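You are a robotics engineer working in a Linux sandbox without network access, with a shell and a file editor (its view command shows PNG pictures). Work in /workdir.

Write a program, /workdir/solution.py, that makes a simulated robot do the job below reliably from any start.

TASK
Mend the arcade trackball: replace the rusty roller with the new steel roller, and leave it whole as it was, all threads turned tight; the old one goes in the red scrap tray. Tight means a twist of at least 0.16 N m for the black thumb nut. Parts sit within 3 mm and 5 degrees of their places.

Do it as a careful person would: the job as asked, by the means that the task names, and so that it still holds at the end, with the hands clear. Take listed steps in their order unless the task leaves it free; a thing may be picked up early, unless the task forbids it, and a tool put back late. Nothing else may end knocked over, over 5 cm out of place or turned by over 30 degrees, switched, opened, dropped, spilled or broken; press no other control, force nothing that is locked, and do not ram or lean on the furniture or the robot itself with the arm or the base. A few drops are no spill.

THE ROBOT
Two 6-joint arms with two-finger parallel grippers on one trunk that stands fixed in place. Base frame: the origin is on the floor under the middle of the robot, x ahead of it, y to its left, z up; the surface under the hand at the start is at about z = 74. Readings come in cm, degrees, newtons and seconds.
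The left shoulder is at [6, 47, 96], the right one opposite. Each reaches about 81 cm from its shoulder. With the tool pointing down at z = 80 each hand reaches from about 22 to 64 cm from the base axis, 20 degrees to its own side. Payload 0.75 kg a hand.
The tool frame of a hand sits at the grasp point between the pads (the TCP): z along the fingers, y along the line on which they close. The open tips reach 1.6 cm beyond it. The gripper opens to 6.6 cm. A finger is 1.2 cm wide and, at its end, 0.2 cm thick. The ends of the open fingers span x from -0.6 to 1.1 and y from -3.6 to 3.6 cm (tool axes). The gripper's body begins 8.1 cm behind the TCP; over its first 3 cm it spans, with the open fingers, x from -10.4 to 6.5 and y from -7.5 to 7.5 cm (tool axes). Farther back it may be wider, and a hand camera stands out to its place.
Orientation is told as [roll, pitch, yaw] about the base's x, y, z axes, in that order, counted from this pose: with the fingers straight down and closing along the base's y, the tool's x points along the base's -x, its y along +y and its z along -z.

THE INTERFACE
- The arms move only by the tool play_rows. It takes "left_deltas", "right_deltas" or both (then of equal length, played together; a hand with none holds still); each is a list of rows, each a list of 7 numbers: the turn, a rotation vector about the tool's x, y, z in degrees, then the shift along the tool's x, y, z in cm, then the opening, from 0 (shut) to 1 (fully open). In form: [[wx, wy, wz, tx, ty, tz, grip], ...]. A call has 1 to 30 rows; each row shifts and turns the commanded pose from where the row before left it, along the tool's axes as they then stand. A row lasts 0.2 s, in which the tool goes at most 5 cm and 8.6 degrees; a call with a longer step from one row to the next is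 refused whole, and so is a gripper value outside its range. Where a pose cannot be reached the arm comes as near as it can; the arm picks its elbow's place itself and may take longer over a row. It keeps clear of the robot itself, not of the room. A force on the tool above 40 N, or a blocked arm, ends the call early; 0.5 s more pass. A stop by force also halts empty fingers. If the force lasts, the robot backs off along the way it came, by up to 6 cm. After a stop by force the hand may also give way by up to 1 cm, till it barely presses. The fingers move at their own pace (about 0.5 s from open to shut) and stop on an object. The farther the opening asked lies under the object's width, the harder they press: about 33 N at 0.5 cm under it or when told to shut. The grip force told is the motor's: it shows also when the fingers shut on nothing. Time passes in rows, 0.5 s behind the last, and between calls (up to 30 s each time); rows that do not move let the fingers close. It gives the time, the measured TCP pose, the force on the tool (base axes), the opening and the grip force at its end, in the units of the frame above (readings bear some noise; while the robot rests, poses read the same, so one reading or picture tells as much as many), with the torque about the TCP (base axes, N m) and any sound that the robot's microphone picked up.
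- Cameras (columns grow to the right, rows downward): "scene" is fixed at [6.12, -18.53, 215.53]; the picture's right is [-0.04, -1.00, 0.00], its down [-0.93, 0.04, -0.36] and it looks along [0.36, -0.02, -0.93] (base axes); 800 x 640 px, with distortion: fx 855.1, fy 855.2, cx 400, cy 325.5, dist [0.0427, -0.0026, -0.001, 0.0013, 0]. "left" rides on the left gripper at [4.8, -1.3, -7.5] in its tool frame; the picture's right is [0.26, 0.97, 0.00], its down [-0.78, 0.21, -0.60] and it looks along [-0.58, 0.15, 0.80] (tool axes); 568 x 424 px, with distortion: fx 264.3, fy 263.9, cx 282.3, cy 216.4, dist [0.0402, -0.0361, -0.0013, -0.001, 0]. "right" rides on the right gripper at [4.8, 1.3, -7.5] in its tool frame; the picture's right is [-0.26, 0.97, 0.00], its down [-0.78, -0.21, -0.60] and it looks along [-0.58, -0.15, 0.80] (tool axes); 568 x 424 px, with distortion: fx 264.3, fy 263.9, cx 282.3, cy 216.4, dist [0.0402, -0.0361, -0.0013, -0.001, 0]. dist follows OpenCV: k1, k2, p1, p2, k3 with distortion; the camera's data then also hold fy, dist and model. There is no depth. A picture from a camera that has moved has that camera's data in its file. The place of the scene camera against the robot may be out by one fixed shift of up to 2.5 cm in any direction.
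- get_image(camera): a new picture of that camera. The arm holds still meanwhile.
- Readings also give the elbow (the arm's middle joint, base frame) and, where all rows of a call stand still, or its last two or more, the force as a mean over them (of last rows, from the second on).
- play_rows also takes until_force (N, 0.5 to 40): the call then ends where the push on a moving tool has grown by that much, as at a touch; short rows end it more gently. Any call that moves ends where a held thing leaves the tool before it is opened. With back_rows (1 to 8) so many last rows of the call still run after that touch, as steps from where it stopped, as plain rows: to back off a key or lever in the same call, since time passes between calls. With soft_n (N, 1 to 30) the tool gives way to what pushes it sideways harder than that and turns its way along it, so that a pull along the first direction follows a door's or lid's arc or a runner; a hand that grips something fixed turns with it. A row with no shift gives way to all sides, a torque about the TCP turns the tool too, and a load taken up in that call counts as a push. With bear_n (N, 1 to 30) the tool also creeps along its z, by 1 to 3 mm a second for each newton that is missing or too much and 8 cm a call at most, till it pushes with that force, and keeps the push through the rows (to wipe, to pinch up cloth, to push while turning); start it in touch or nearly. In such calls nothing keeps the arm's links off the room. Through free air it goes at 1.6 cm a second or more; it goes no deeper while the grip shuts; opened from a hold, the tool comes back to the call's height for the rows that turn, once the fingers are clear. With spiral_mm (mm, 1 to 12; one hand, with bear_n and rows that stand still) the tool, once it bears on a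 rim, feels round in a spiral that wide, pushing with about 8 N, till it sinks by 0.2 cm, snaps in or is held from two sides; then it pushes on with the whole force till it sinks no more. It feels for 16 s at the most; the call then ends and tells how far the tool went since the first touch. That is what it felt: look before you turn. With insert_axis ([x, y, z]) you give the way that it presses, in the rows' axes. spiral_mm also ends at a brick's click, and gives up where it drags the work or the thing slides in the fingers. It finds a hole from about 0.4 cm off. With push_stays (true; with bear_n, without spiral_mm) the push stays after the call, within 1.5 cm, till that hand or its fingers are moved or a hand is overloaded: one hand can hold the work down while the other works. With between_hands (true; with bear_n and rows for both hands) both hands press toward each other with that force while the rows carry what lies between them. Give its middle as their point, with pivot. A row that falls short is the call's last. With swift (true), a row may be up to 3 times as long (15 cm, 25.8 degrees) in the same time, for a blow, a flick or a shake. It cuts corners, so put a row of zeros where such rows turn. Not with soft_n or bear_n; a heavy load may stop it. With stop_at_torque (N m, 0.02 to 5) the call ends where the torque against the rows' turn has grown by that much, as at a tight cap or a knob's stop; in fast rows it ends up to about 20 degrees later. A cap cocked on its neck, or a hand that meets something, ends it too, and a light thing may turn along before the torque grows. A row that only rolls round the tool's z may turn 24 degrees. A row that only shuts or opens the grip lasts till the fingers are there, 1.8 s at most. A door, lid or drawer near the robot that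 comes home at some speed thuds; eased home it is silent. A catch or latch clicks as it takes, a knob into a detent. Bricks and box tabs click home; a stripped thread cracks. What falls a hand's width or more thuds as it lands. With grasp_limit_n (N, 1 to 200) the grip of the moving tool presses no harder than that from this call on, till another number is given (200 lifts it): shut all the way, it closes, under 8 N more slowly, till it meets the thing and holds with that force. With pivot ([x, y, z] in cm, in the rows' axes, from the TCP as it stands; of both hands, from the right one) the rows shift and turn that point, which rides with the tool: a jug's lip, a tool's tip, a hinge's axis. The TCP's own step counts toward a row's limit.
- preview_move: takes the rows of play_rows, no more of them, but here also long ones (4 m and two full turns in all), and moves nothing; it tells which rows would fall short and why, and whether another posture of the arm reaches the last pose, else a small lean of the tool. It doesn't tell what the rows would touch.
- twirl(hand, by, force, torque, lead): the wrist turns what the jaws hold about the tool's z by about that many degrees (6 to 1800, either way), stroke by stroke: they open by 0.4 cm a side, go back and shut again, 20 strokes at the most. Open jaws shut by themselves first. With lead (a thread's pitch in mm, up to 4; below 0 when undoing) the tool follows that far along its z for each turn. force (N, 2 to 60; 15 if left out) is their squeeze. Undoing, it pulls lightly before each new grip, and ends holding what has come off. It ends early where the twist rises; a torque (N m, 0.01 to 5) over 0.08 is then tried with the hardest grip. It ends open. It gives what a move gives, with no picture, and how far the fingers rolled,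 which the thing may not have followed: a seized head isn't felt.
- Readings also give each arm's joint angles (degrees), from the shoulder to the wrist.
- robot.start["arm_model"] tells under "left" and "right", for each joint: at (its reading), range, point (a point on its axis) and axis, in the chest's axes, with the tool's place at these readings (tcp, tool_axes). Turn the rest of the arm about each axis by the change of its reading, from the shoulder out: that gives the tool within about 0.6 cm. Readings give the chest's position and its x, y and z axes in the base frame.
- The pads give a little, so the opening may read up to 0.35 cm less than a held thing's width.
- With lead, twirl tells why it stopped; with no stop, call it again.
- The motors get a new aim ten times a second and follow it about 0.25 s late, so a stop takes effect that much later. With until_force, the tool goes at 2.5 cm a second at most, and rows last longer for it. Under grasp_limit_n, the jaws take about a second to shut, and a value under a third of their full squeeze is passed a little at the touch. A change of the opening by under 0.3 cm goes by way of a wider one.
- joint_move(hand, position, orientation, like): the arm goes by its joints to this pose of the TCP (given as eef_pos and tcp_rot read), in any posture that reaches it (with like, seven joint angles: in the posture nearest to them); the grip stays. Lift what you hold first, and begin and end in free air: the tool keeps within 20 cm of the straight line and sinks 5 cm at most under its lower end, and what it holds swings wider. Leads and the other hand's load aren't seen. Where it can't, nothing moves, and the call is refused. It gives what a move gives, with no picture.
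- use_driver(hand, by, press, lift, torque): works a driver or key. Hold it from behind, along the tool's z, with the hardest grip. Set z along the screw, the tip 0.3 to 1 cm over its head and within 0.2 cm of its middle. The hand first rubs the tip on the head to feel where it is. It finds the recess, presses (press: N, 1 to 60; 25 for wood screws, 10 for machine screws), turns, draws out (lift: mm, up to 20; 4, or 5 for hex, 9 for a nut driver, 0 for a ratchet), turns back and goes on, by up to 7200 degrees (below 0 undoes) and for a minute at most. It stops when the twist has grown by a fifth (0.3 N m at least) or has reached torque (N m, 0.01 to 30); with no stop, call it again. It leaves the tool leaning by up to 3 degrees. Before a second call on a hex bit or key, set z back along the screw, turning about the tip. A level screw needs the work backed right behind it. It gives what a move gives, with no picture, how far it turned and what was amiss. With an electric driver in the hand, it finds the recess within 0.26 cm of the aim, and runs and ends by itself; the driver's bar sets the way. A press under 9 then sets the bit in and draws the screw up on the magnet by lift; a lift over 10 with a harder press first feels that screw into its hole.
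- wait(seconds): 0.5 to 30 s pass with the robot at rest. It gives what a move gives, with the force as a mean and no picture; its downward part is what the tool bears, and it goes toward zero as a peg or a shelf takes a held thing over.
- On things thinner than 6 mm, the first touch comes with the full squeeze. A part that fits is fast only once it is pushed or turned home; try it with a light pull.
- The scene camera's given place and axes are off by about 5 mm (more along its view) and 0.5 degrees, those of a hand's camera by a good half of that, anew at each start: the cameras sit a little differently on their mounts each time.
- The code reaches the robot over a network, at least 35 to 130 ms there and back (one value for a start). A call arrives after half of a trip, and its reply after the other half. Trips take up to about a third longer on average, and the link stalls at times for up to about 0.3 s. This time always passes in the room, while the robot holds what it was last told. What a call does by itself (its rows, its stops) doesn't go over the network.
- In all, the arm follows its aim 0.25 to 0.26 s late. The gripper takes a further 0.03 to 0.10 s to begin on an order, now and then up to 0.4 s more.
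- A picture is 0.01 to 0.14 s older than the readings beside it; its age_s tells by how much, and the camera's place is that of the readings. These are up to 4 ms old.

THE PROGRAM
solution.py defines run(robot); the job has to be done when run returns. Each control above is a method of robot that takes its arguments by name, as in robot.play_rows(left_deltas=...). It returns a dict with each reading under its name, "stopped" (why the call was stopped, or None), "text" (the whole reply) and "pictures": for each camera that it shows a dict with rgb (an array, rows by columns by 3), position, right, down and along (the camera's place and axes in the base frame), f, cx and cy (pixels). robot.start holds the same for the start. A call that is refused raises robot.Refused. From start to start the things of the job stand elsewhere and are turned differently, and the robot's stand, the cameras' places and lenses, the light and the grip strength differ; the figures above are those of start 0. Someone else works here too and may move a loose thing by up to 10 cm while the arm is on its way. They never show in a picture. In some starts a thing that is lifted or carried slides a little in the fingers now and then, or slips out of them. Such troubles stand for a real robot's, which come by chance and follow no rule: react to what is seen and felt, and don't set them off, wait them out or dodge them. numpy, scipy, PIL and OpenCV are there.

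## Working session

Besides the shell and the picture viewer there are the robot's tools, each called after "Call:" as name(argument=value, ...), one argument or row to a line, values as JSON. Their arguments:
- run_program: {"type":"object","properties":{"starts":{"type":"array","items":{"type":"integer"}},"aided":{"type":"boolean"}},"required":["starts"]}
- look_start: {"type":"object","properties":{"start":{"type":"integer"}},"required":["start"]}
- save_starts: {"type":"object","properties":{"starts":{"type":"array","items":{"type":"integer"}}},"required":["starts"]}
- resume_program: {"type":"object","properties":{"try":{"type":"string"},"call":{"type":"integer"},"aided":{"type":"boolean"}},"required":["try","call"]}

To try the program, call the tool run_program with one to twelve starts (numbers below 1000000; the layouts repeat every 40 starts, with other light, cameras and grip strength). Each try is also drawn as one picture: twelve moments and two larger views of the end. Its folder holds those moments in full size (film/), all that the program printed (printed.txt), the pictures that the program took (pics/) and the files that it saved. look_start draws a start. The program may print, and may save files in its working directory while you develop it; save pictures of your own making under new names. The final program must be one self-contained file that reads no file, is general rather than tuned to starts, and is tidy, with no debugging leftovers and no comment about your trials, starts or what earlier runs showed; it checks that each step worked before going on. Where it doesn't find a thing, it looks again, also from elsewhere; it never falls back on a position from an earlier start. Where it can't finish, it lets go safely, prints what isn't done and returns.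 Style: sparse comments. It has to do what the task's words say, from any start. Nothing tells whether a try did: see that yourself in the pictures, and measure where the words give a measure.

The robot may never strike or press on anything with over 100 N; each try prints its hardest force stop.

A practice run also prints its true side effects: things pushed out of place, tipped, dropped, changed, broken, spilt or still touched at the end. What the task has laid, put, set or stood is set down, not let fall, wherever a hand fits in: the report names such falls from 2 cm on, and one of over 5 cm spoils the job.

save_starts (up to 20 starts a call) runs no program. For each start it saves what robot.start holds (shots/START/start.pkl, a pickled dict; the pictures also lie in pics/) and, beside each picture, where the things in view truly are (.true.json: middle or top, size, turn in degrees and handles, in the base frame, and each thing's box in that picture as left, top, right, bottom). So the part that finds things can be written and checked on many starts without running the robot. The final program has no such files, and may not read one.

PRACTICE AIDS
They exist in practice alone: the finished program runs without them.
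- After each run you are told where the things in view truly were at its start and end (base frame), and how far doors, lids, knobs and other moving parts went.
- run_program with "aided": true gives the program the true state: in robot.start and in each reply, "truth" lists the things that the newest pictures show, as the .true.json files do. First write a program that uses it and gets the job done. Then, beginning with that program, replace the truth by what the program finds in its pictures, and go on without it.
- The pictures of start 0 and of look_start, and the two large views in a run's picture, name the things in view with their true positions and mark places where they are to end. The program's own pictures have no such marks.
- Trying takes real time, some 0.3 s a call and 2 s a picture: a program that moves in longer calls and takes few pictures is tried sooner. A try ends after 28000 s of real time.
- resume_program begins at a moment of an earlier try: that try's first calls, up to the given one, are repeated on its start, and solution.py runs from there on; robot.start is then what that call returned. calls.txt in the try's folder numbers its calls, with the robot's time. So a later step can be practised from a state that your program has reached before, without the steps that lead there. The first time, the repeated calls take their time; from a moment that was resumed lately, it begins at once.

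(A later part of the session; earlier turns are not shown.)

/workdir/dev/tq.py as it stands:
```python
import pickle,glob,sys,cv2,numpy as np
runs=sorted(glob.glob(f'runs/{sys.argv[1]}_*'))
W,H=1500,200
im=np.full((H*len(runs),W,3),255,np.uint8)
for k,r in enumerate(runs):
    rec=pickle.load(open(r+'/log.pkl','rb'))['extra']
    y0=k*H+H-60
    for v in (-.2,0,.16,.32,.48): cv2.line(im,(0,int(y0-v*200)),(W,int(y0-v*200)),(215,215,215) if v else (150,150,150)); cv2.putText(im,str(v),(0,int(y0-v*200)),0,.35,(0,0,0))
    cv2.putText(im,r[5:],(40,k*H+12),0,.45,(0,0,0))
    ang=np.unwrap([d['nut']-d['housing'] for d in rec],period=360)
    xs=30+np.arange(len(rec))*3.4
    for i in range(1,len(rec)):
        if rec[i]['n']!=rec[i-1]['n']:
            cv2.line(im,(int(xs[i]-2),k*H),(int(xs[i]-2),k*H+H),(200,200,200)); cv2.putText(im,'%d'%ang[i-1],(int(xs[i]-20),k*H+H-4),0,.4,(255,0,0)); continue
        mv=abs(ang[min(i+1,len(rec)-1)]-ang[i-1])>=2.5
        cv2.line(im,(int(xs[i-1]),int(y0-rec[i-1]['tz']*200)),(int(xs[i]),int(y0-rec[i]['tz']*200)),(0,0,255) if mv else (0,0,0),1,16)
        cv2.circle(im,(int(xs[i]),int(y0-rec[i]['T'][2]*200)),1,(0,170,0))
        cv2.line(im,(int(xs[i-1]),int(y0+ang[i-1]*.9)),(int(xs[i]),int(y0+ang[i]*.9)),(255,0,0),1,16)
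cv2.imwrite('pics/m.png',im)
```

Call:
run_program(
  starts=[398,399,400,403,405,409,410,412],
)

```text
start 398: the program ran to its end; ended at 2112 s after 1316 calls; force stops 0; side effects: none; picture: runs/066_start398/film.png
truly, at the start (base frame, cm): new steel roller middle [49.4, -26.0, 75.7], turned 158.0 degrees; large yellow ball middle [46.0, -4.0, 79.6], turned -90.0 degrees; cream trackball cover middle [46.8, -4.0, 80.7], turned -90.0 degrees; black thumb nut middle [51.6, -4.0, 82.0], turned -90.0 degrees; red scrap tray top [47.5, 27.0, 75.2], turned -90.0 degrees; red scrap tray middle [47.5, 27.0, 76.0], turned -90.0 degrees; arcade trackball housing middle [46.8, -4.0, 78.3], turned -90.0 degrees; blue work board middle [53.5, -4.0, 75.4], turned -90.0 degrees; red trackball ball middle [47.4, 46.6, 76.4], turned 0.0 degrees; small white dish middle [47.4, 46.6, 75.0], turned 0.0 degrees
truly, at the end (base frame, cm): new steel roller middle [43.6, -5.9, 77.1], turned -90.0 degrees; steel roller middle [47.9, -1.5, 77.1], turned 0.0 degrees; large yellow ball middle [46.1, -4.0, 79.6], turned -98.0 degrees; cream trackball cover middle [46.9, -4.1, 80.7], turned -90.0 degrees; black thumb nut middle [51.7, -4.0, 82.0], turned -42.0 degrees; rusty roller middle [47.5, 26.6, 76.1], turned -90.0 degrees; red scrap tray top [47.5, 27.0, 75.2], turned -90.0 degrees; red trackball ball middle [47.4, 46.6, 76.4], turned 0.0 degrees; small white dish middle [47.4, 46.6, 75.0], turned 0.0 degrees; red scrap tray middle [47.5, 27.0, 76.0], turned -90.0 degrees
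Done: find the parts
Done: take off the thumb nut
Done: take off the cover
Done: take out the ball
Done: put the rusty roller in the scrap tray
Done: seat the new roller
Done: seat the ball
Done: seat the cover
The twist on the thumb nut reads 0.41 N m.
The twist on the thumb nut reads 0.43 N m.
Done: screw the thumb nut tight
The trackball stands 0.09 cm from its place.
Done: slide the trackball back to its place

start 399: the program ran to its end; ended at 2203 s after 1378 calls; force stops 0; side effects: none; picture: runs/066_start399/film.png
truly, at the start (base frame, cm): new steel roller middle [50.9, -25.3, 75.7], turned -147.0 degrees; large yellow ball middle [46.0, -4.0, 79.6], turned -90.0 degrees; cream trackball cover middle [46.9, -4.0, 80.7], turned -90.0 degrees; black thumb nut middle [51.6, -4.0, 82.0], turned -90.0 degrees; red scrap tray top [47.5, 27.0, 75.2], turned -90.0 degrees; arcade trackball housing middle [46.9, -4.0, 78.3], turned -90.0 degrees; red scrap tray middle [47.5, 27.0, 76.0], turned -90.0 degrees; blue work board middle [53.5, -4.0, 75.4], turned -90.0 degrees
truly, at the end (base frame, cm): large yellow ball middle [46.0, -3.9, 79.6], turned -83.0 degrees; cream trackball cover middle [46.8, -4.0, 80.7], turned -90.0 degrees; black thumb nut middle [51.6, -4.0, 82.0], turned -76.0 degrees; rusty roller middle [47.6, 26.6, 76.1], turned -90.0 degrees; red scrap tray top [47.5, 27.0, 75.2], turned -90.0 degrees; red trackball ball middle [42.1, 49.9, 76.4], turned -34.0 degrees; small white dish middle [42.1, 49.9, 75.0], turned -34.0 degrees; red scrap tray middle [47.5, 27.0, 76.0], turned -90.0 degrees
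Done: find the parts
Done: take off the thumb nut
Trying again, because the cover slipped out of the fingers.
Trying again, because the cover slipped out of the fingers.
Trying again, because the cover is not where it was.
Done: take off the cover
Done: take out the ball
Done: put the rusty roller in the scrap tray
Done: seat the new roller
Done: seat the ball
Done: seat the cover
The twist on the thumb nut reads 0.39 N m.
The twist on the thumb nut reads 0.40 N m.
Done: screw the thumb nut tight
The trackball stands 0.02 cm from its place.
Done: slide the trackball back to its place

start 400: the program ran to its end; ended at 1942 s after 1200 calls; force stops 0; side effects: none; picture: runs/066_start400/film.png
truly, at the start (base frame, cm): new steel roller middle [52.2, -38.4, 75.7], turned -55.0 degrees; large yellow ball middle [51.0, -14.0, 79.6], turned -90.0 degrees; cream trackball cover middle [51.8, -14.0, 80.7], turned -90.0 degrees; black thumb nut middle [56.6, -14.0, 82.0], turned -90.0 degrees; red scrap tray top [52.5, 17.0, 75.2], turned -90.0 degrees; arcade trackball housing middle [51.9, -14.0, 78.3], turned -90.0 degrees; red scrap tray middle [52.5, 17.0, 76.0], turned -90.0 degrees; blue work board middle [58.5, -14.0, 75.4], turned -90.0 degrees
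truly, at the end (base frame, cm): new steel roller middle [48.4, -15.8, 77.1], turned -91.0 degrees; steel roller middle [52.8, -11.6, 77.1], turned -1.0 degrees; large yellow ball middle [51.0, -14.1, 79.6], turned -90.0 degrees; cream trackball cover middle [51.8, -14.1, 80.7], turned -91.0 degrees; black thumb nut middle [56.6, -14.2, 82.0], turned -36.0 degrees; rusty roller middle [52.6, 16.7, 76.1], turned -90.0 degrees; red scrap tray top [52.5, 17.0, 75.2], turned -90.0 degrees; red trackball ball middle [50.3, 36.7, 76.4], turned 26.0 degrees; small white dish middle [50.3, 36.7, 75.0], turned 26.0 degrees; red scrap tray middle [52.5, 17.0, 76.0], turned -90.0 degrees
Done: find the parts
Done: take off the thumb nut
Done: take off the cover
Done: take out the ball
Done: put the rusty roller in the scrap tray
Done: seat the new roller
Done: seat the ball
Done: seat the cover
The twist on the thumb nut reads 0.27 N m.
The twist on the thumb nut reads 0.39 N m.
Done: screw the thumb nut tight
The trackball stands 0.10 cm from its place.
Done: slide the trackball back to its place

start 403: the program ran to its end; ended at 2002 s after 1276 calls; force stops 1, the hardest at 40 N; side effects: none; picture: runs/066_start403/film.png
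truly, at the start (base frame, cm): new steel roller middle [36.0, -23.1, 74.9], turned 103.0 degrees; large yellow ball middle [46.0, -4.0, 79.6], turned -90.0 degrees; cream trackball cover middle [46.9, -4.0, 80.7], turned -90.0 degrees; black thumb nut middle [51.6, -4.0, 82.0], turned -90.0 degrees; red scrap tray top [47.5, 27.0, 75.2], turned -90.0 degrees; arcade trackball housing middle [46.9, -4.0, 78.3], turned -90.0 degrees; red scrap tray middle [47.5, 27.0, 76.0], turned -90.0 degrees; blue work board middle [53.5, -4.0, 75.4], turned -90.0 degrees
truly, at the end (base frame, cm): new steel roller middle [43.5, -5.6, 77.1], turned -92.0 degrees; steel roller middle [48.0, -1.4, 77.1], turned -2.0 degrees; large yellow ball middle [46.1, -3.9, 79.6], turned -91.0 degrees; cream trackball cover middle [46.9, -4.0, 80.7], turned -92.0 degrees; black thumb nut middle [51.7, -4.1, 82.0], turned -70.0 degrees; rusty roller middle [47.5, 26.6, 76.1], turned -91.0 degrees; red scrap tray top [47.5, 27.0, 75.2], turned -90.0 degrees; red trackball ball middle [45.6, 48.8, 76.4], turned 21.0 degrees; small white dish middle [45.6, 48.8, 75.0], turned 21.0 degrees; red scrap tray middle [47.5, 27.0, 76.0], turned -90.0 degrees
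Done: find the parts
Done: take off the thumb nut
Done: take off the cover
Done: take out the ball
Done: put the rusty roller in the scrap tray
Done: seat the new roller
Done: seat the ball
Done: seat the cover
The twist on the thumb nut reads 0.26 N m.
The twist on the thumb nut reads 0.40 N m.
Done: screw the thumb nut tight
The trackball stands 0.17 cm from its place.
Done: slide the trackball back to its place

start 405: the program ran to its end; ended at 2095 s after 1307 calls; force stops 0; side effects: none; picture: runs/066_start405/film.png
truly, at the start (base frame, cm): new steel roller middle [43.6, -18.5, 75.7], turned -144.0 degrees; large yellow ball middle [46.0, -4.0, 79.6], turned -90.0 degrees; cream trackball cover middle [46.9, -4.0, 80.7], turned -90.0 degrees; black thumb nut middle [51.6, -4.0, 82.0], turned -90.0 degrees; red scrap tray top [47.5, 27.0, 75.2], turned -90.0 degrees; red scrap tray middle [47.5, 27.0, 76.0], turned -90.0 degrees; arcade trackball housing middle [46.9, -4.0, 78.3], turned -90.0 degrees; blue work board middle [53.5, -4.0, 75.4], turned -90.0 degrees
truly, at the end (base frame, cm): large yellow ball middle [46.1, -3.9, 79.6], turned -90.0 degrees; cream trackball cover middle [47.0, -4.0, 80.7], turned -89.0 degrees; black thumb nut middle [51.7, -3.8, 82.0], turned -22.0 degrees; rusty roller middle [47.6, 26.6, 76.1], turned -90.0 degrees; red scrap tray top [47.5, 27.0, 75.2], turned -90.0 degrees; red trackball ball middle [46.4, 51.2, 76.4], turned -16.0 degrees; small white dish middle [46.4, 51.2, 75.0], turned -16.0 degrees; red scrap tray middle [47.5, 27.0, 76.0], turned -90.0 degrees
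Done: find the parts
Done: take off the thumb nut
Done: take off the cover
Done: take out the ball
Done: put the rusty roller in the scrap tray
Done: seat the new roller
Done: seat the ball
Done: seat the cover
The twist on the thumb nut reads 0.42 N m.
The twist on the thumb nut reads 0.41 N m.
Done: screw the thumb nut tight
The trackball stands 0.15 cm from its place.
Done: slide the trackball back to its place

start 409: the program ran to its end; ended at 2180 s after 1355 calls; force stops 0; side effects: none; picture: runs/066_start409/film.png
truly, at the start (base frame, cm): new steel roller middle [45.2, 5.9, 75.7], turned -18.0 degrees; large yellow ball middle [46.0, -4.0, 79.6], turned -90.0 degrees; cream trackball cover middle [46.8, -4.0, 80.7], turned -90.0 degrees; black thumb nut middle [51.6, -4.0, 82.0], turned -90.0 degrees; red scrap tray top [47.5, 27.0, 75.2], turned -90.0 degrees; red scrap tray middle [47.5, 27.0, 76.0], turned -90.0 degrees; arcade trackball housing middle [46.9, -4.0, 78.3], turned -90.0 degrees; blue work board middle [53.5, -4.0, 75.4], turned -90.0 degrees; red trackball ball middle [47.6, 45.2, 76.4], turned 19.0 degrees; small white dish middle [47.6, 45.2, 75.0], turned 19.0 degrees
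truly, at the end (base frame, cm): large yellow ball middle [45.9, -4.1, 79.6], turned -97.0 degrees; cream trackball cover middle [46.8, -4.1, 80.7], turned -89.0 degrees; black thumb nut middle [51.6, -4.1, 82.0], turned -43.0 degrees; rusty roller middle [47.4, 26.6, 76.1], turned -90.0 degrees; red scrap tray top [47.5, 27.0, 75.2], turned -90.0 degrees; red trackball ball middle [47.6, 45.2, 76.4], turned 19.0 degrees; small white dish middle [47.6, 45.2, 75.0], turned 19.0 degrees; red scrap tray middle [47.5, 27.0, 76.0], turned -90.0 degrees
Done: find the parts
Done: take off the thumb nut
Done: take off the cover
Done: take out the ball
Done: put the rusty roller in the scrap tray
Done: seat the new roller
Done: seat the ball
Done: seat the cover
The twist on the thumb nut reads 0.10 N m.
The twist on the thumb nut reads 0.33 N m.
The twist on the thumb nut reads 0.40 N m.
Done: screw the thumb nut tight
The trackball stands 0.11 cm from its place.
Done: slide the trackball back to its place

start 410: the program ran to its end; ended at 1689 s after 1042 calls; force stops 0; side effects: none; picture: runs/066_start410/film.png
truly, at the start (base frame, cm): new steel roller middle [60.3, -19.2, 75.7], turned -131.0 degrees; large yellow ball middle [46.0, -24.0, 79.6], turned -90.0 degrees; cream trackball cover middle [46.8, -24.0, 80.7], turned -90.0 degrees; black thumb nut middle [51.6, -24.0, 82.0], turned -90.0 degrees; red scrap tray top [47.5, 7.0, 75.2], turned -90.0 degrees; red scrap tray middle [47.5, 7.0, 76.0], turned -90.0 degrees; arcade trackball housing middle [46.9, -24.0, 78.3], turned -90.0 degrees; red trackball ball middle [44.5, 26.2, 76.4], turned 17.0 degrees; small white dish middle [44.5, 26.2, 75.0], turned 17.0 degrees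; blue work board middle [53.5, -24.0, 75.4], turned -90.0 degrees
truly, at the end (base frame, cm): new steel roller middle [43.5, -25.6, 77.1], turned -90.0 degrees; steel roller middle [47.9, -21.3, 77.1], turned 0.0 degrees; large yellow ball middle [46.0, -23.8, 79.6], turned -91.0 degrees; cream trackball cover middle [46.9, -23.9, 80.7], turned -90.0 degrees; black thumb nut middle [51.7, -23.9, 82.0], turned -45.0 degrees; rusty roller middle [47.6, 6.6, 76.1], turned -91.0 degrees; red scrap tray top [47.5, 7.0, 75.2], turned -90.0 degrees; red trackball ball middle [44.5, 26.2, 76.4], turned 17.0 degrees; arcade trackball housing middle [46.9, -23.9, 78.3], turned -90.0 degrees; small white dish middle [44.5, 26.2, 75.0], turned 17.0 degrees; blue work board middle [53.5, -24.0, 75.4], turned -90.0 degrees
Done: find the parts
Done: take off the thumb nut
Done: take off the cover
Done: take out the ball
Done: put the rusty roller in the scrap tray
Done: seat the new roller
Done: seat the ball
Done: seat the cover
The twist on the thumb nut reads 0.28 N m.
The twist on the thumb nut reads 0.32 N m.
Done: screw the thumb nut tight
The trackball stands 0.13 cm from its place.
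Done: slide the trackball back to its place

start 412: the program ran to its end; ended at 2077 s after 1328 calls; force stops 0; side effects: none; picture: runs/066_start412/film.png
truly, at the start (base frame, cm): new steel roller middle [44.3, -13.9, 75.7], turned -84.0 degrees; large yellow ball middle [46.0, -4.0, 79.6], turned -90.0 degrees; cream trackball cover middle [46.8, -4.0, 80.7], turned -90.0 degrees; black thumb nut middle [51.6, -4.0, 82.0], turned -90.0 degrees; red scrap tray top [47.5, 27.0, 75.2], turned -90.0 degrees; arcade trackball housing middle [46.9, -4.0, 78.3], turned -90.0 degrees; blue work board middle [53.5, -4.0, 75.4], turned -90.0 degrees; red scrap tray middle [47.5, 27.0, 76.0], turned -90.0 degrees
truly, at the end (base frame, cm): new steel roller middle [43.5, -5.8, 77.1], turned -90.0 degrees; steel roller middle [47.8, -1.5, 77.1], turned 0.0 degrees; large yellow ball middle [46.0, -4.0, 79.6], turned -80.0 degrees; cream trackball cover middle [46.8, -4.1, 80.7], turned -90.0 degrees; black thumb nut middle [51.6, -4.0, 82.0], turned -97.0 degrees; rusty roller middle [47.5, 26.6, 76.1], turned -90.0 degrees; red scrap tray top [47.5, 27.0, 75.2], turned -90.0 degrees; red scrap tray middle [47.5, 27.0, 76.0], turned -90.0 degrees
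Done: find the parts
Done: take off the thumb nut
Done: take off the cover
Done: take out the ball
Done: put the rusty roller in the scrap tray
Done: seat the new roller
Done: seat the ball
Done: seat the cover
The twist on the thumb nut reads 0.32 N m.
The twist on the thumb nut reads 0.40 N m.
Done: screw the thumb nut tight
The trackball stands 0.08 cm from its place.
Done: slide the trackball back to its place
```

```bash
cd /workdir && python3 dev/tq.py 043 && cp pics/m.png pics/tq43.png && python3 dev/last_open.py 066_start399 066_start405 066_start409; tail -20 runs/066_start403/printed.txt; head -3 runs/066_start403/calls.txt; awk '{d=$2-t; t=$2; if ($4!="play_rows" && $4!="get_image") print}' runs/066_start403/calls.txt | head
```

```text
Done: find the parts
Done: take off the thumb nut
Done: take off the cover
Done: take out the ball
Done: put the rusty roller in the scrap tray
Done: seat the new roller
Done: seat the ball
Done: seat the cover
The twist on the thumb nut reads 0.26 N m.
The twist on the thumb nut reads 0.40 N m.
Done: screw the thumb nut tight
The trackball stands 0.17 cm from its place.
Done: slide the trackball back to its place
1 2.7 s play_rows
2 5.7 s play_rows
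3 5.8 s get_image
```

View /workdir/pics/m.png

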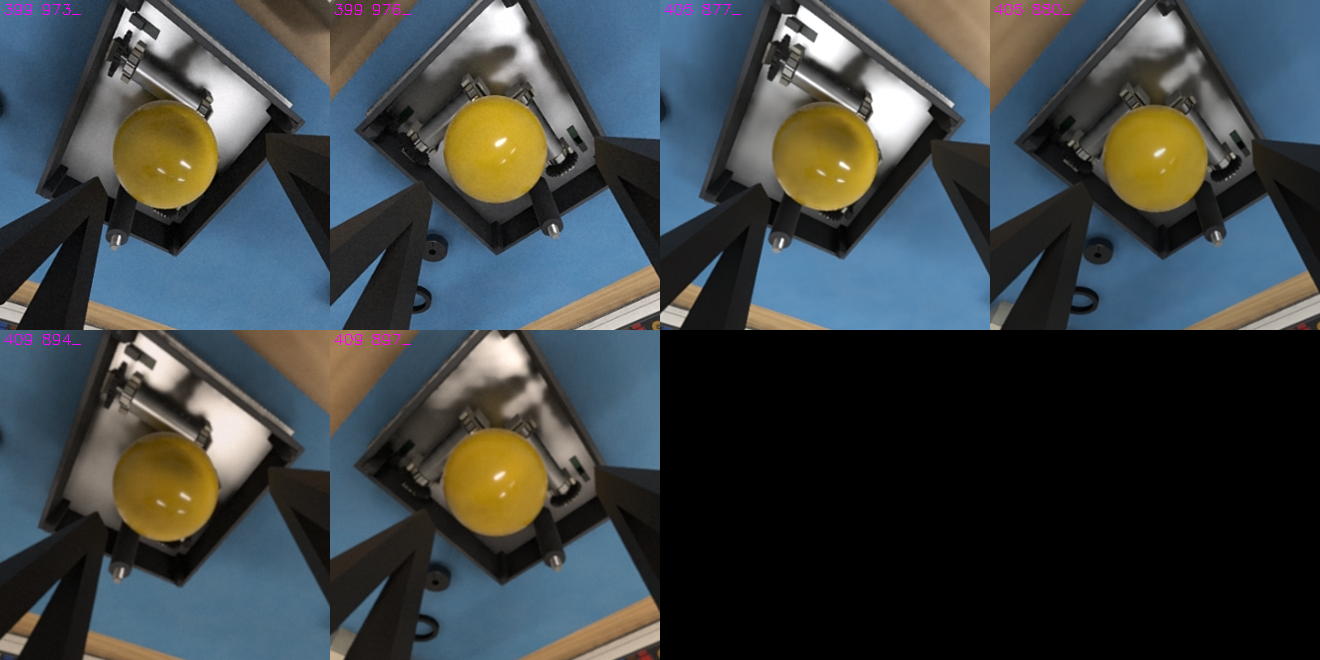

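View /workdir/pics/tq43.png

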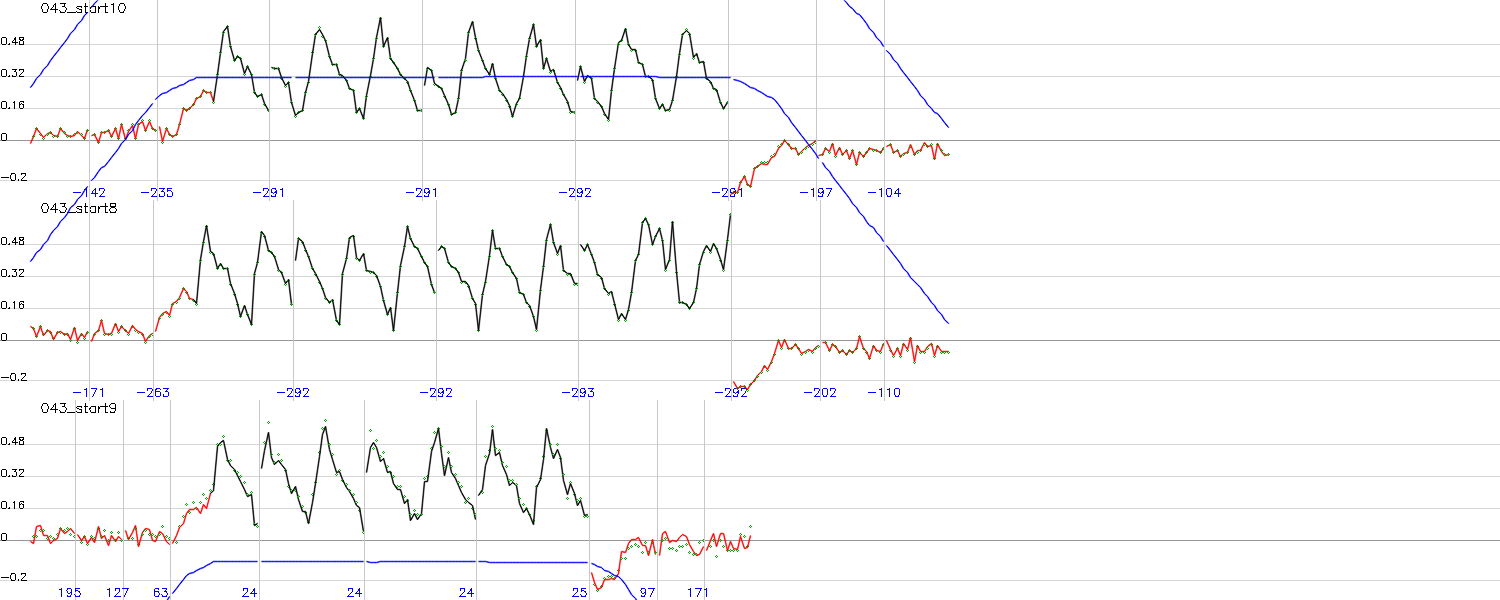

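View /workdir/runs/066_start403/film.png

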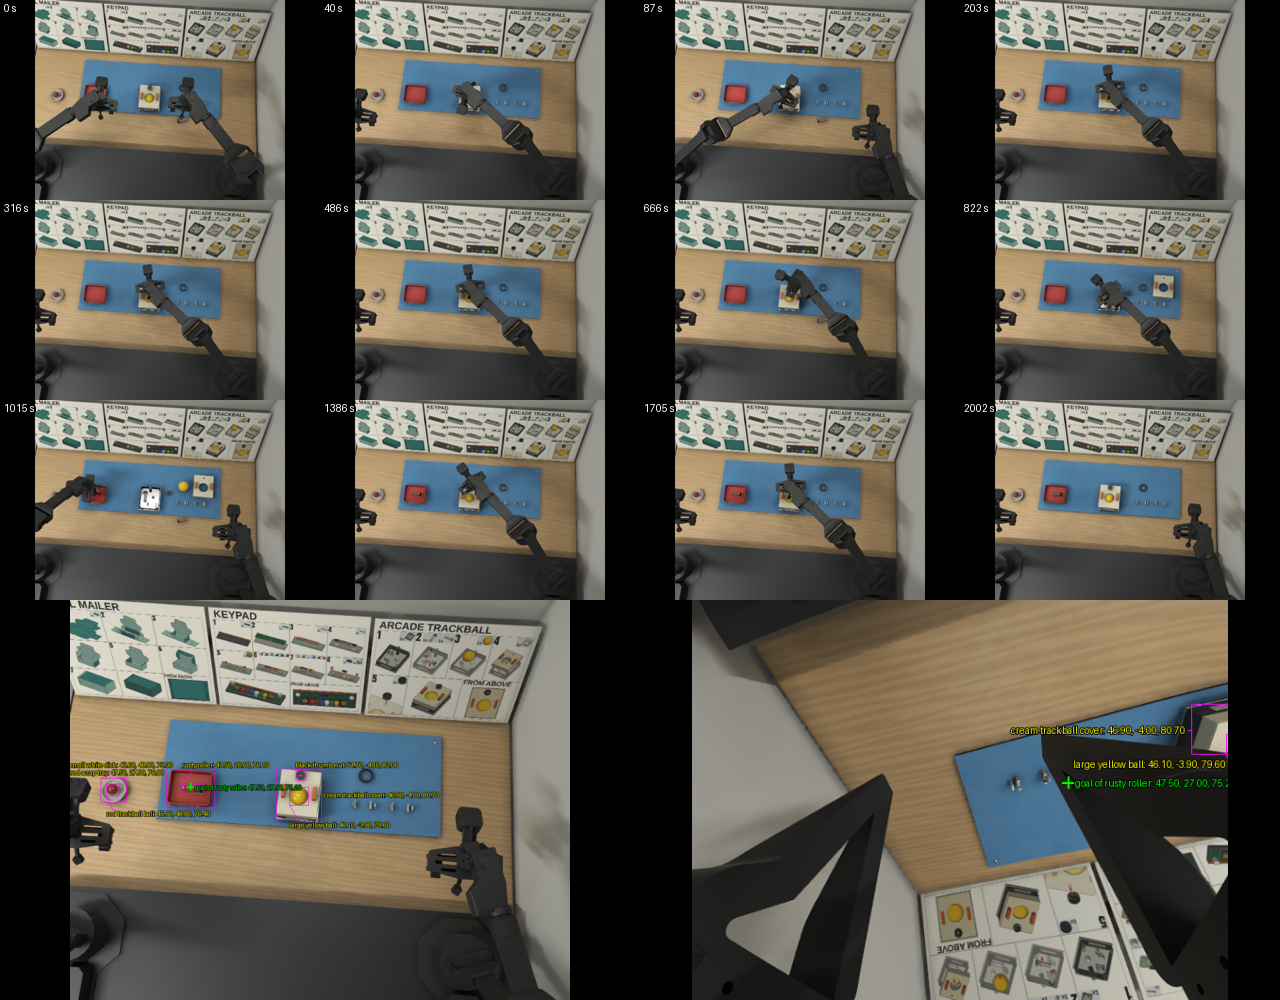

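Call:
run_program(
  starts=[401,402,404,406,407,408,411,413],
)

```text
start 401: the program ran to its end; ended at 2172 s after 1396 calls; force stops 0; side effects: none; picture: runs/067_start401/film.png
truly, at the start (base frame, cm): new steel roller middle [49.8, -24.1, 75.7], turned -57.0 degrees; large yellow ball middle [46.0, -4.0, 79.6], turned -90.0 degrees; cream trackball cover middle [46.8, -4.0, 80.7], turned -90.0 degrees; black thumb nut middle [51.6, -4.0, 82.0], turned -90.0 degrees; red scrap tray top [47.5, 27.0, 75.2], turned -90.0 degrees; arcade trackball housing middle [46.9, -4.0, 78.3], turned -90.0 degrees; red scrap tray middle [47.5, 27.0, 76.0], turned -90.0 degrees; blue work board middle [53.5, -4.0, 75.4], turned -90.0 degrees
truly, at the end (base frame, cm): large yellow ball middle [46.1, -3.9, 79.6], turned -91.0 degrees; cream trackball cover middle [46.9, -4.0, 80.7], turned -89.0 degrees; black thumb nut middle [51.7, -3.9, 82.0], turned -131.0 degrees; rusty roller middle [47.7, 26.6, 76.1], turned -90.0 degrees; red scrap tray top [47.5, 27.0, 75.2], turned -90.0 degrees; small white dish middle [45.7, 52.6, 75.0], turned -32.0 degrees; red scrap tray middle [47.5, 27.0, 76.0], turned -90.0 degrees
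Done: find the parts
Done: take off the thumb nut
Done: take off the cover
Done: take out the ball
Done: put the rusty roller in the scrap tray
Done: seat the new roller
Done: seat the ball
Done: seat the cover
The twist on the thumb nut reads 0.42 N m.
The twist on the thumb nut reads 0.43 N m.
Done: screw the thumb nut tight
The trackball stands 0.09 cm from its place.
Done: slide the trackball back to its place

start 402: the program ran to its end; ended at 1986 s after 1165 calls; force stops 0; side effects: none; picture: runs/067_start402/film.png
truly, at the start (base frame, cm): new steel roller middle [34.7, -16.7, 74.9], turned 159.0 degrees; large yellow ball middle [46.0, -9.0, 79.6], turned -90.0 degrees; cream trackball cover middle [46.8, -9.0, 80.7], turned -90.0 degrees; black thumb nut middle [51.6, -9.0, 82.0], turned -90.0 degrees; red scrap tray top [47.5, 22.0, 75.2], turned -90.0 degrees; red scrap tray middle [47.5, 22.0, 76.0], turned -90.0 degrees; arcade trackball housing middle [46.9, -9.0, 78.3], turned -90.0 degrees; blue work board middle [53.5, -9.0, 75.4], turned -90.0 degrees
truly, at the end (base frame, cm): new steel roller middle [43.6, -10.8, 77.1], turned -90.0 degrees; steel roller middle [48.0, -6.5, 77.1], turned 0.0 degrees; large yellow ball middle [46.1, -9.0, 79.6], turned -89.0 degrees; cream trackball cover middle [46.9, -9.0, 80.7], turned -90.0 degrees; black thumb nut middle [51.7, -9.1, 82.0], turned -73.0 degrees; rusty roller middle [47.5, 21.7, 76.1], turned -90.0 degrees; red scrap tray top [47.5, 22.0, 75.2], turned -90.0 degrees; red trackball ball middle [50.9, 46.4, 76.4], turned 2.0 degrees; small white dish middle [50.9, 46.4, 75.0], turned 2.0 degrees; red scrap tray middle [47.5, 22.0, 76.0], turned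 -90.0 degrees
Done: find the parts
Done: take off the thumb nut
Done: take off the cover
Done: take out the ball
Trying again, because the rusty roller slipped out of the fingers.
Done: put the rusty roller in the scrap tray
Done: seat the new roller
Done: seat the ball
Done: seat the cover
The twist on the thumb nut reads 0.46 N m.
The twist on the thumb nut reads 0.42 N m.
Done: screw the thumb nut tight
The trackball stands 0.11 cm from its place.
Done: slide the trackball back to its place

start 404: the program ran to its end; ended at 2154 s after 1335 calls; force stops 0; side effects: none; picture: runs/067_start404/film.png
truly, at the start (base frame, cm): new steel roller middle [51.1, -20.3, 75.7], turned 45.0 degrees; large yellow ball middle [46.0, -4.0, 79.6], turned -90.0 degrees; cream trackball cover middle [46.9, -4.0, 80.7], turned -90.0 degrees; black thumb nut middle [51.6, -4.0, 82.0], turned -90.0 degrees; red scrap tray top [47.5, 27.0, 75.2], turned -90.0 degrees; arcade trackball housing middle [46.9, -4.0, 78.3], turned -90.0 degrees; red scrap tray middle [47.5, 27.0, 76.0], turned -90.0 degrees; blue work board middle [53.5, -4.0, 75.4], turned -90.0 degrees
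truly, at the end (base frame, cm): large yellow ball middle [45.9, -4.0, 79.6], turned -89.0 degrees; cream trackball cover middle [46.7, -4.1, 80.7], turned -89.0 degrees; black thumb nut middle [51.5, -4.0, 82.0], turned -78.0 degrees; rusty roller middle [47.6, 26.7, 76.1], turned -90.0 degrees; red scrap tray top [47.5, 27.0, 75.2], turned -90.0 degrees; red scrap tray middle [47.5, 27.0, 76.0], turned -90.0 degrees
Done: find the parts
Done: take off the thumb nut
Done: take off the cover
Done: take out the ball
Done: put the rusty roller in the scrap tray
Done: seat the new roller
Done: seat the ball
Done: seat the cover
The twist on the thumb nut reads 0.41 N m.
The twist on the thumb nut reads 0.43 N m.
Done: screw the thumb nut tight
The trackball stands 0.14 cm from its place.
Done: slide the trackball back to its place

start 406: the program ran to its end; ended at 1862 s after 1107 calls; force stops 0; side effects: none; picture: runs/067_start406/film.png
truly, at the start (base frame, cm): new steel roller middle [40.8, -26.0, 75.7], turned 95.0 degrees; large yellow ball middle [46.0, -14.0, 79.6], turned -90.0 degrees; cream trackball cover middle [46.8, -14.0, 80.7], turned -90.0 degrees; black thumb nut middle [51.6, -14.0, 82.0], turned -90.0 degrees; red scrap tray top [47.5, 17.0, 75.2], turned -90.0 degrees; red scrap tray middle [47.5, 17.0, 76.0], turned -90.0 degrees; arcade trackball housing middle [46.9, -14.0, 78.3], turned -90.0 degrees; red trackball ball middle [42.3, 37.6, 76.4], turned 0.0 degrees; blue work board middle [53.5, -14.0, 75.4], turned -90.0 degrees; small white dish middle [42.3, 37.6, 75.0], turned 0.0 degrees
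truly, at the end (base frame, cm): new steel roller middle [43.5, -15.9, 77.1], turned -89.0 degrees; steel roller middle [47.8, -11.5, 77.1], turned 1.0 degrees; large yellow ball middle [46.0, -14.1, 79.6], turned -87.0 degrees; cream trackball cover middle [46.9, -14.0, 80.7], turned -89.0 degrees; black thumb nut middle [51.6, -14.0, 82.0], turned -26.0 degrees; rusty roller middle [47.5, 16.7, 76.1], turned -90.0 degrees; red scrap tray top [47.5, 17.0, 75.2], turned -90.0 degrees; small white dish middle [42.3, 37.6, 75.0], turned 0.0 degrees; red scrap tray middle [47.5, 17.0, 76.0], turned -90.0 degrees; arcade trackball housing middle [46.9, -14.1, 78.3], turned -89.0 degrees
Done: find the parts
Done: take off the thumb nut
Done: take off the cover
Done: take out the ball
Done: put the rusty roller in the scrap tray
Done: seat the new roller
Done: seat the ball
Done: seat the cover
The twist on the thumb nut reads 0.40 N m.
The twist on the thumb nut reads 0.40 N m.
Done: screw the thumb nut tight
The trackball stands 0.09 cm from its place.
Done: slide the trackball back to its place

start 407: the program ran to its end; ended at 2257 s after 1406 calls; force stops 0; side effects: none; picture: runs/067_start407/film.png
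truly, at the start (base frame, cm): new steel roller middle [50.2, -19.0, 75.7], turned 100.0 degrees; large yellow ball middle [46.0, -4.0, 79.6], turned -90.0 degrees; cream trackball cover middle [46.9, -4.0, 80.7], turned -90.0 degrees; black thumb nut middle [51.6, -4.0, 82.0], turned -90.0 degrees; red scrap tray top [47.5, 27.0, 75.2], turned -90.0 degrees; arcade trackball housing middle [46.9, -4.0, 78.3], turned -90.0 degrees; red scrap tray middle [47.5, 27.0, 76.0], turned -90.0 degrees; blue work board middle [53.5, -4.0, 75.4], turned -90.0 degrees
truly, at the end (base frame, cm): large yellow ball middle [46.0, -3.9, 79.6], turned -83.0 degrees; cream trackball cover middle [46.9, -4.0, 80.7], turned -90.0 degrees; black thumb nut middle [51.7, -4.0, 82.0], turned -100.0 degrees; red scrap tray middle [47.5, 27.0, 76.0], turned -90.0 degrees
Done: find the parts
Done: take off the thumb nut
Done: take off the cover
Done: take out the ball
Done: put the rusty roller in the scrap tray
Done: seat the new roller
Done: seat the ball
Done: seat the cover
The twist on the thumb nut reads 0.39 N m.
The twist on the thumb nut reads 0.39 N m.
Done: screw the thumb nut tight
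The trackball stands 0.07 cm from its place.
Done: slide the trackball back to its place

start 408: the program ran to its end; ended at 2033 s after 1265 calls; force stops 0; side effects: none; picture: runs/067_start408/film.png
truly, at the start (base frame, cm): new steel roller middle [55.1, -28.0, 76.1], turned 82.0 degrees; steel roller middle [47.8, -11.5, 77.1], turned 0.0 degrees; large yellow ball middle [46.0, -14.0, 79.6], turned -90.0 degrees; cream trackball cover middle [46.8, -14.0, 80.7], turned -90.0 degrees; black thumb nut middle [51.6, -14.0, 82.0], turned -90.0 degrees; red scrap tray top [47.5, 17.0, 75.2], turned -90.0 degrees; arcade trackball housing middle [46.9, -14.0, 78.3], turned -90.0 degrees; blue work board middle [53.5, -14.0, 75.4], turned -90.0 degrees; red scrap tray middle [47.5, 17.0, 76.0], turned -90.0 degrees
truly, at the end (base frame, cm): new steel roller middle [43.4, -15.8, 77.1], turned -91.0 degrees; steel roller middle [47.8, -11.5, 77.1], turned -1.0 degrees; large yellow ball middle [45.9, -13.9, 79.6], turned -91.0 degrees; cream trackball cover middle [46.8, -14.0, 80.7], turned -91.0 degrees; black thumb nut middle [51.5, -14.1, 82.0], turned -106.0 degrees; rusty roller middle [47.5, 16.7, 76.1], turned -91.0 degrees; red scrap tray top [47.5, 17.0, 75.2], turned -90.0 degrees; red trackball ball middle [48.0, 38.0, 76.4], turned -25.0 degrees; small white dish middle [48.0, 38.0, 75.0], turned -25.0 degrees; red scrap tray middle [47.5, 17.0, 76.0], turned -90.0 degrees; arcade trackball housing middle [46.8, -14.0, 78.3], turned -91.0 degrees
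Done: find the parts
Done: take off the thumb nut
Done: take off the cover
Done: take out the ball
Done: put the rusty roller in the scrap tray
Done: seat the new roller
Done: seat the ball
Done: seat the cover
The twist on the thumb nut reads 0.26 N m.
The twist on the thumb nut reads 0.33 N m.
Done: screw the thumb nut tight
Trying again, because the right arm stopped short: out of reach.
The trackball stands 0.14 cm from its place.
Done: slide the trackball back to its place

start 411: the program ran to its end; ended at 2183 s after 1290 calls; force stops 0; side effects: none; picture: runs/067_start411/film.png
truly, at the start (base frame, cm): new steel roller middle [35.2, -0.6, 74.9], turned -170.0 degrees; large yellow ball middle [46.0, -4.0, 79.6], turned -90.0 degrees; cream trackball cover middle [46.9, -4.0, 80.7], turned -90.0 degrees; black thumb nut middle [51.6, -4.0, 82.0], turned -90.0 degrees; red scrap tray top [47.5, 27.0, 75.2], turned -90.0 degrees; arcade trackball housing middle [46.9, -4.0, 78.3], turned -90.0 degrees; red scrap tray middle [47.5, 27.0, 76.0], turned -90.0 degrees; blue work board middle [53.5, -4.0, 75.4], turned -90.0 degrees
truly, at the end (base frame, cm): large yellow ball middle [46.1, -3.9, 79.6], turned -64.0 degrees; cream trackball cover middle [46.9, -4.0, 80.7], turned -90.0 degrees; black thumb nut middle [51.7, -3.9, 82.0], turned -77.0 degrees; rusty roller middle [47.4, 26.7, 76.1], turned -89.0 degrees; red scrap tray top [47.5, 27.0, 75.2], turned -90.0 degrees; red trackball ball middle [50.7, 45.1, 76.4], turned 33.0 degrees; red scrap tray middle [47.5, 27.0, 76.0], turned -90.0 degrees; small white dish middle [50.7, 45.1, 75.0], turned 33.0 degrees
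Done: find the parts
Done: take off the thumb nut
Done: take off the cover
Done: take out the ball
Done: put the rusty roller in the scrap tray
Done: seat the new roller
Done: seat the ball
Done: seat the cover
The twist on the thumb nut reads 0.43 N m.
The twist on the thumb nut reads 0.47 N m.
Done: screw the thumb nut tight
Trying again, because the left arm stopped short: out of reach.
The trackball stands 0.08 cm from its place.
Done: slide the trackball back to its place

start 413: the program ran to its end; ended at 2201 s after 1301 calls; force stops 0; side effects: none; picture: runs/067_start413/film.png
truly, at the start (base frame, cm): new steel roller middle [53.6, 1.1, 75.7], turned -92.0 degrees; large yellow ball middle [46.0, -9.0, 79.6], turned -90.0 degrees; cream trackball cover middle [46.8, -9.0, 80.7], turned -90.0 degrees; black thumb nut middle [51.6, -9.0, 82.0], turned -90.0 degrees; red scrap tray top [47.5, 22.0, 75.2], turned -90.0 degrees; arcade trackball housing middle [46.9, -9.0, 78.3], turned -90.0 degrees; red scrap tray middle [47.5, 22.0, 76.0], turned -90.0 degrees; blue work board middle [53.5, -9.0, 75.4], turned -90.0 degrees; red trackball ball middle [49.4, 44.0, 76.4], turned 31.0 degrees
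truly, at the end (base frame, cm): new steel roller middle [43.5, -10.8, 77.1], turned -89.0 degrees; large yellow ball middle [46.0, -9.0, 79.6], turned -91.0 degrees; cream trackball cover middle [46.9, -9.0, 80.7], turned -90.0 degrees; black thumb nut middle [51.6, -9.0, 82.0], turned -115.0 degrees; rusty roller middle [47.6, 21.6, 76.1], turned -90.0 degrees; red scrap tray top [47.5, 22.0, 75.2], turned -90.0 degrees; red trackball ball middle [49.4, 44.0, 76.4], turned 31.0 degrees; small white dish middle [49.4, 44.0, 75.0], turned 31.0 degrees; red scrap tray middle [47.5, 22.0, 76.0], turned -90.0 degrees
Done: find the parts
Done: take off the thumb nut
Done: take off the cover
Done: take out the ball
Done: put the rusty roller in the scrap tray
Done: seat the new roller
Done: seat the ball
Trying again, because the cover is not where it was.
Done: seat the cover
The twist on the thumb nut reads 0.39 N m.
The twist on the thumb nut reads 0.41 N m.
Done: screw the thumb nut tight
The trackball stands 0.06 cm from its place.
Done: slide the trackball back to its place
```

```bash
cd /workdir && python3 dev/last_open.py 067_start401 067_start404 067_start407 067_start411; ls runs/067_start407/film
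```

```text
00_0s.png
01_40s.png
02_126s.png
03_215s.png
04_331s.png
05_510s.png
06_780s.png
07_965s.png
08_1189s.png
09_1468s.png
10_2004s.png
11_2257s.png
```

View /workdir/pics/m.png

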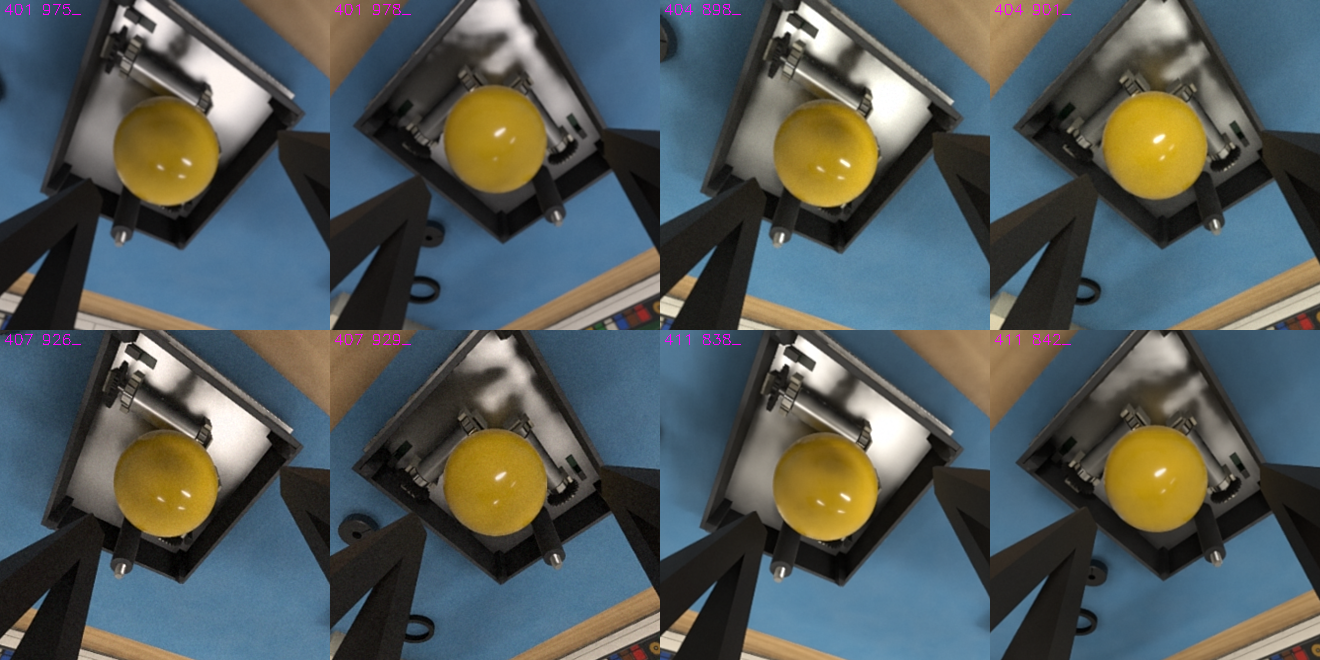

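View /workdir/runs/067_start407/film.png

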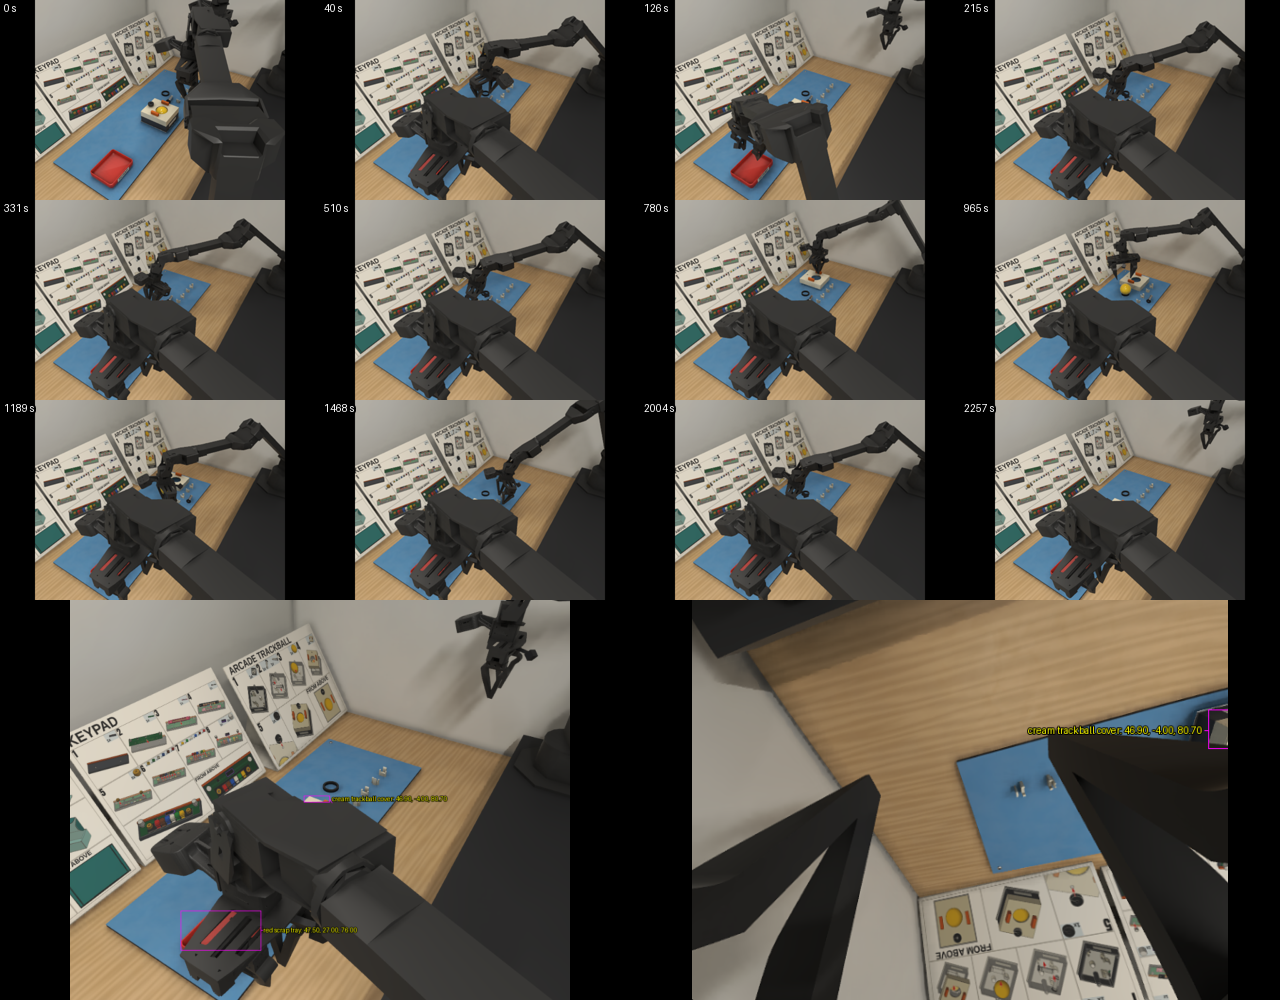

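```bash
cd /workdir && cat > dev/last_tray.py <<'EOF'
import glob, os, sys, cv2, numpy as np
ims = []
for run in sys.argv[1:]:
    fs = sorted((f for f in glob.glob(f'runs/{run}/pics/*.png') if 'scene' not in f), key=lambda f: -int(os.path.basename(f).split('_')[0]))
    got = 0
    for f in fs:
        im = cv2.imread(f); b, g, r = im.astype(int).transpose(2, 0, 1)
        if ((r > 2 * g) & (r > 2 * b) & (abs(g - b) < 15) & (r > 70)).sum() > 12000:
            cv2.putText(im, run[-3:] + ' ' + os.path.basename(f), (4, 16), 0, .55, (255, 0, 255)); ims.append(im); got += 1
            if got == 2: break
cv2.imwrite('pics/t.png', np.vstack([np.hstack(ims[i:i + 2]) for i in range(0, len(ims), 2)]))
EOF
python3 dev/last_tray.py 067_start407
```

```text
(no output)
```

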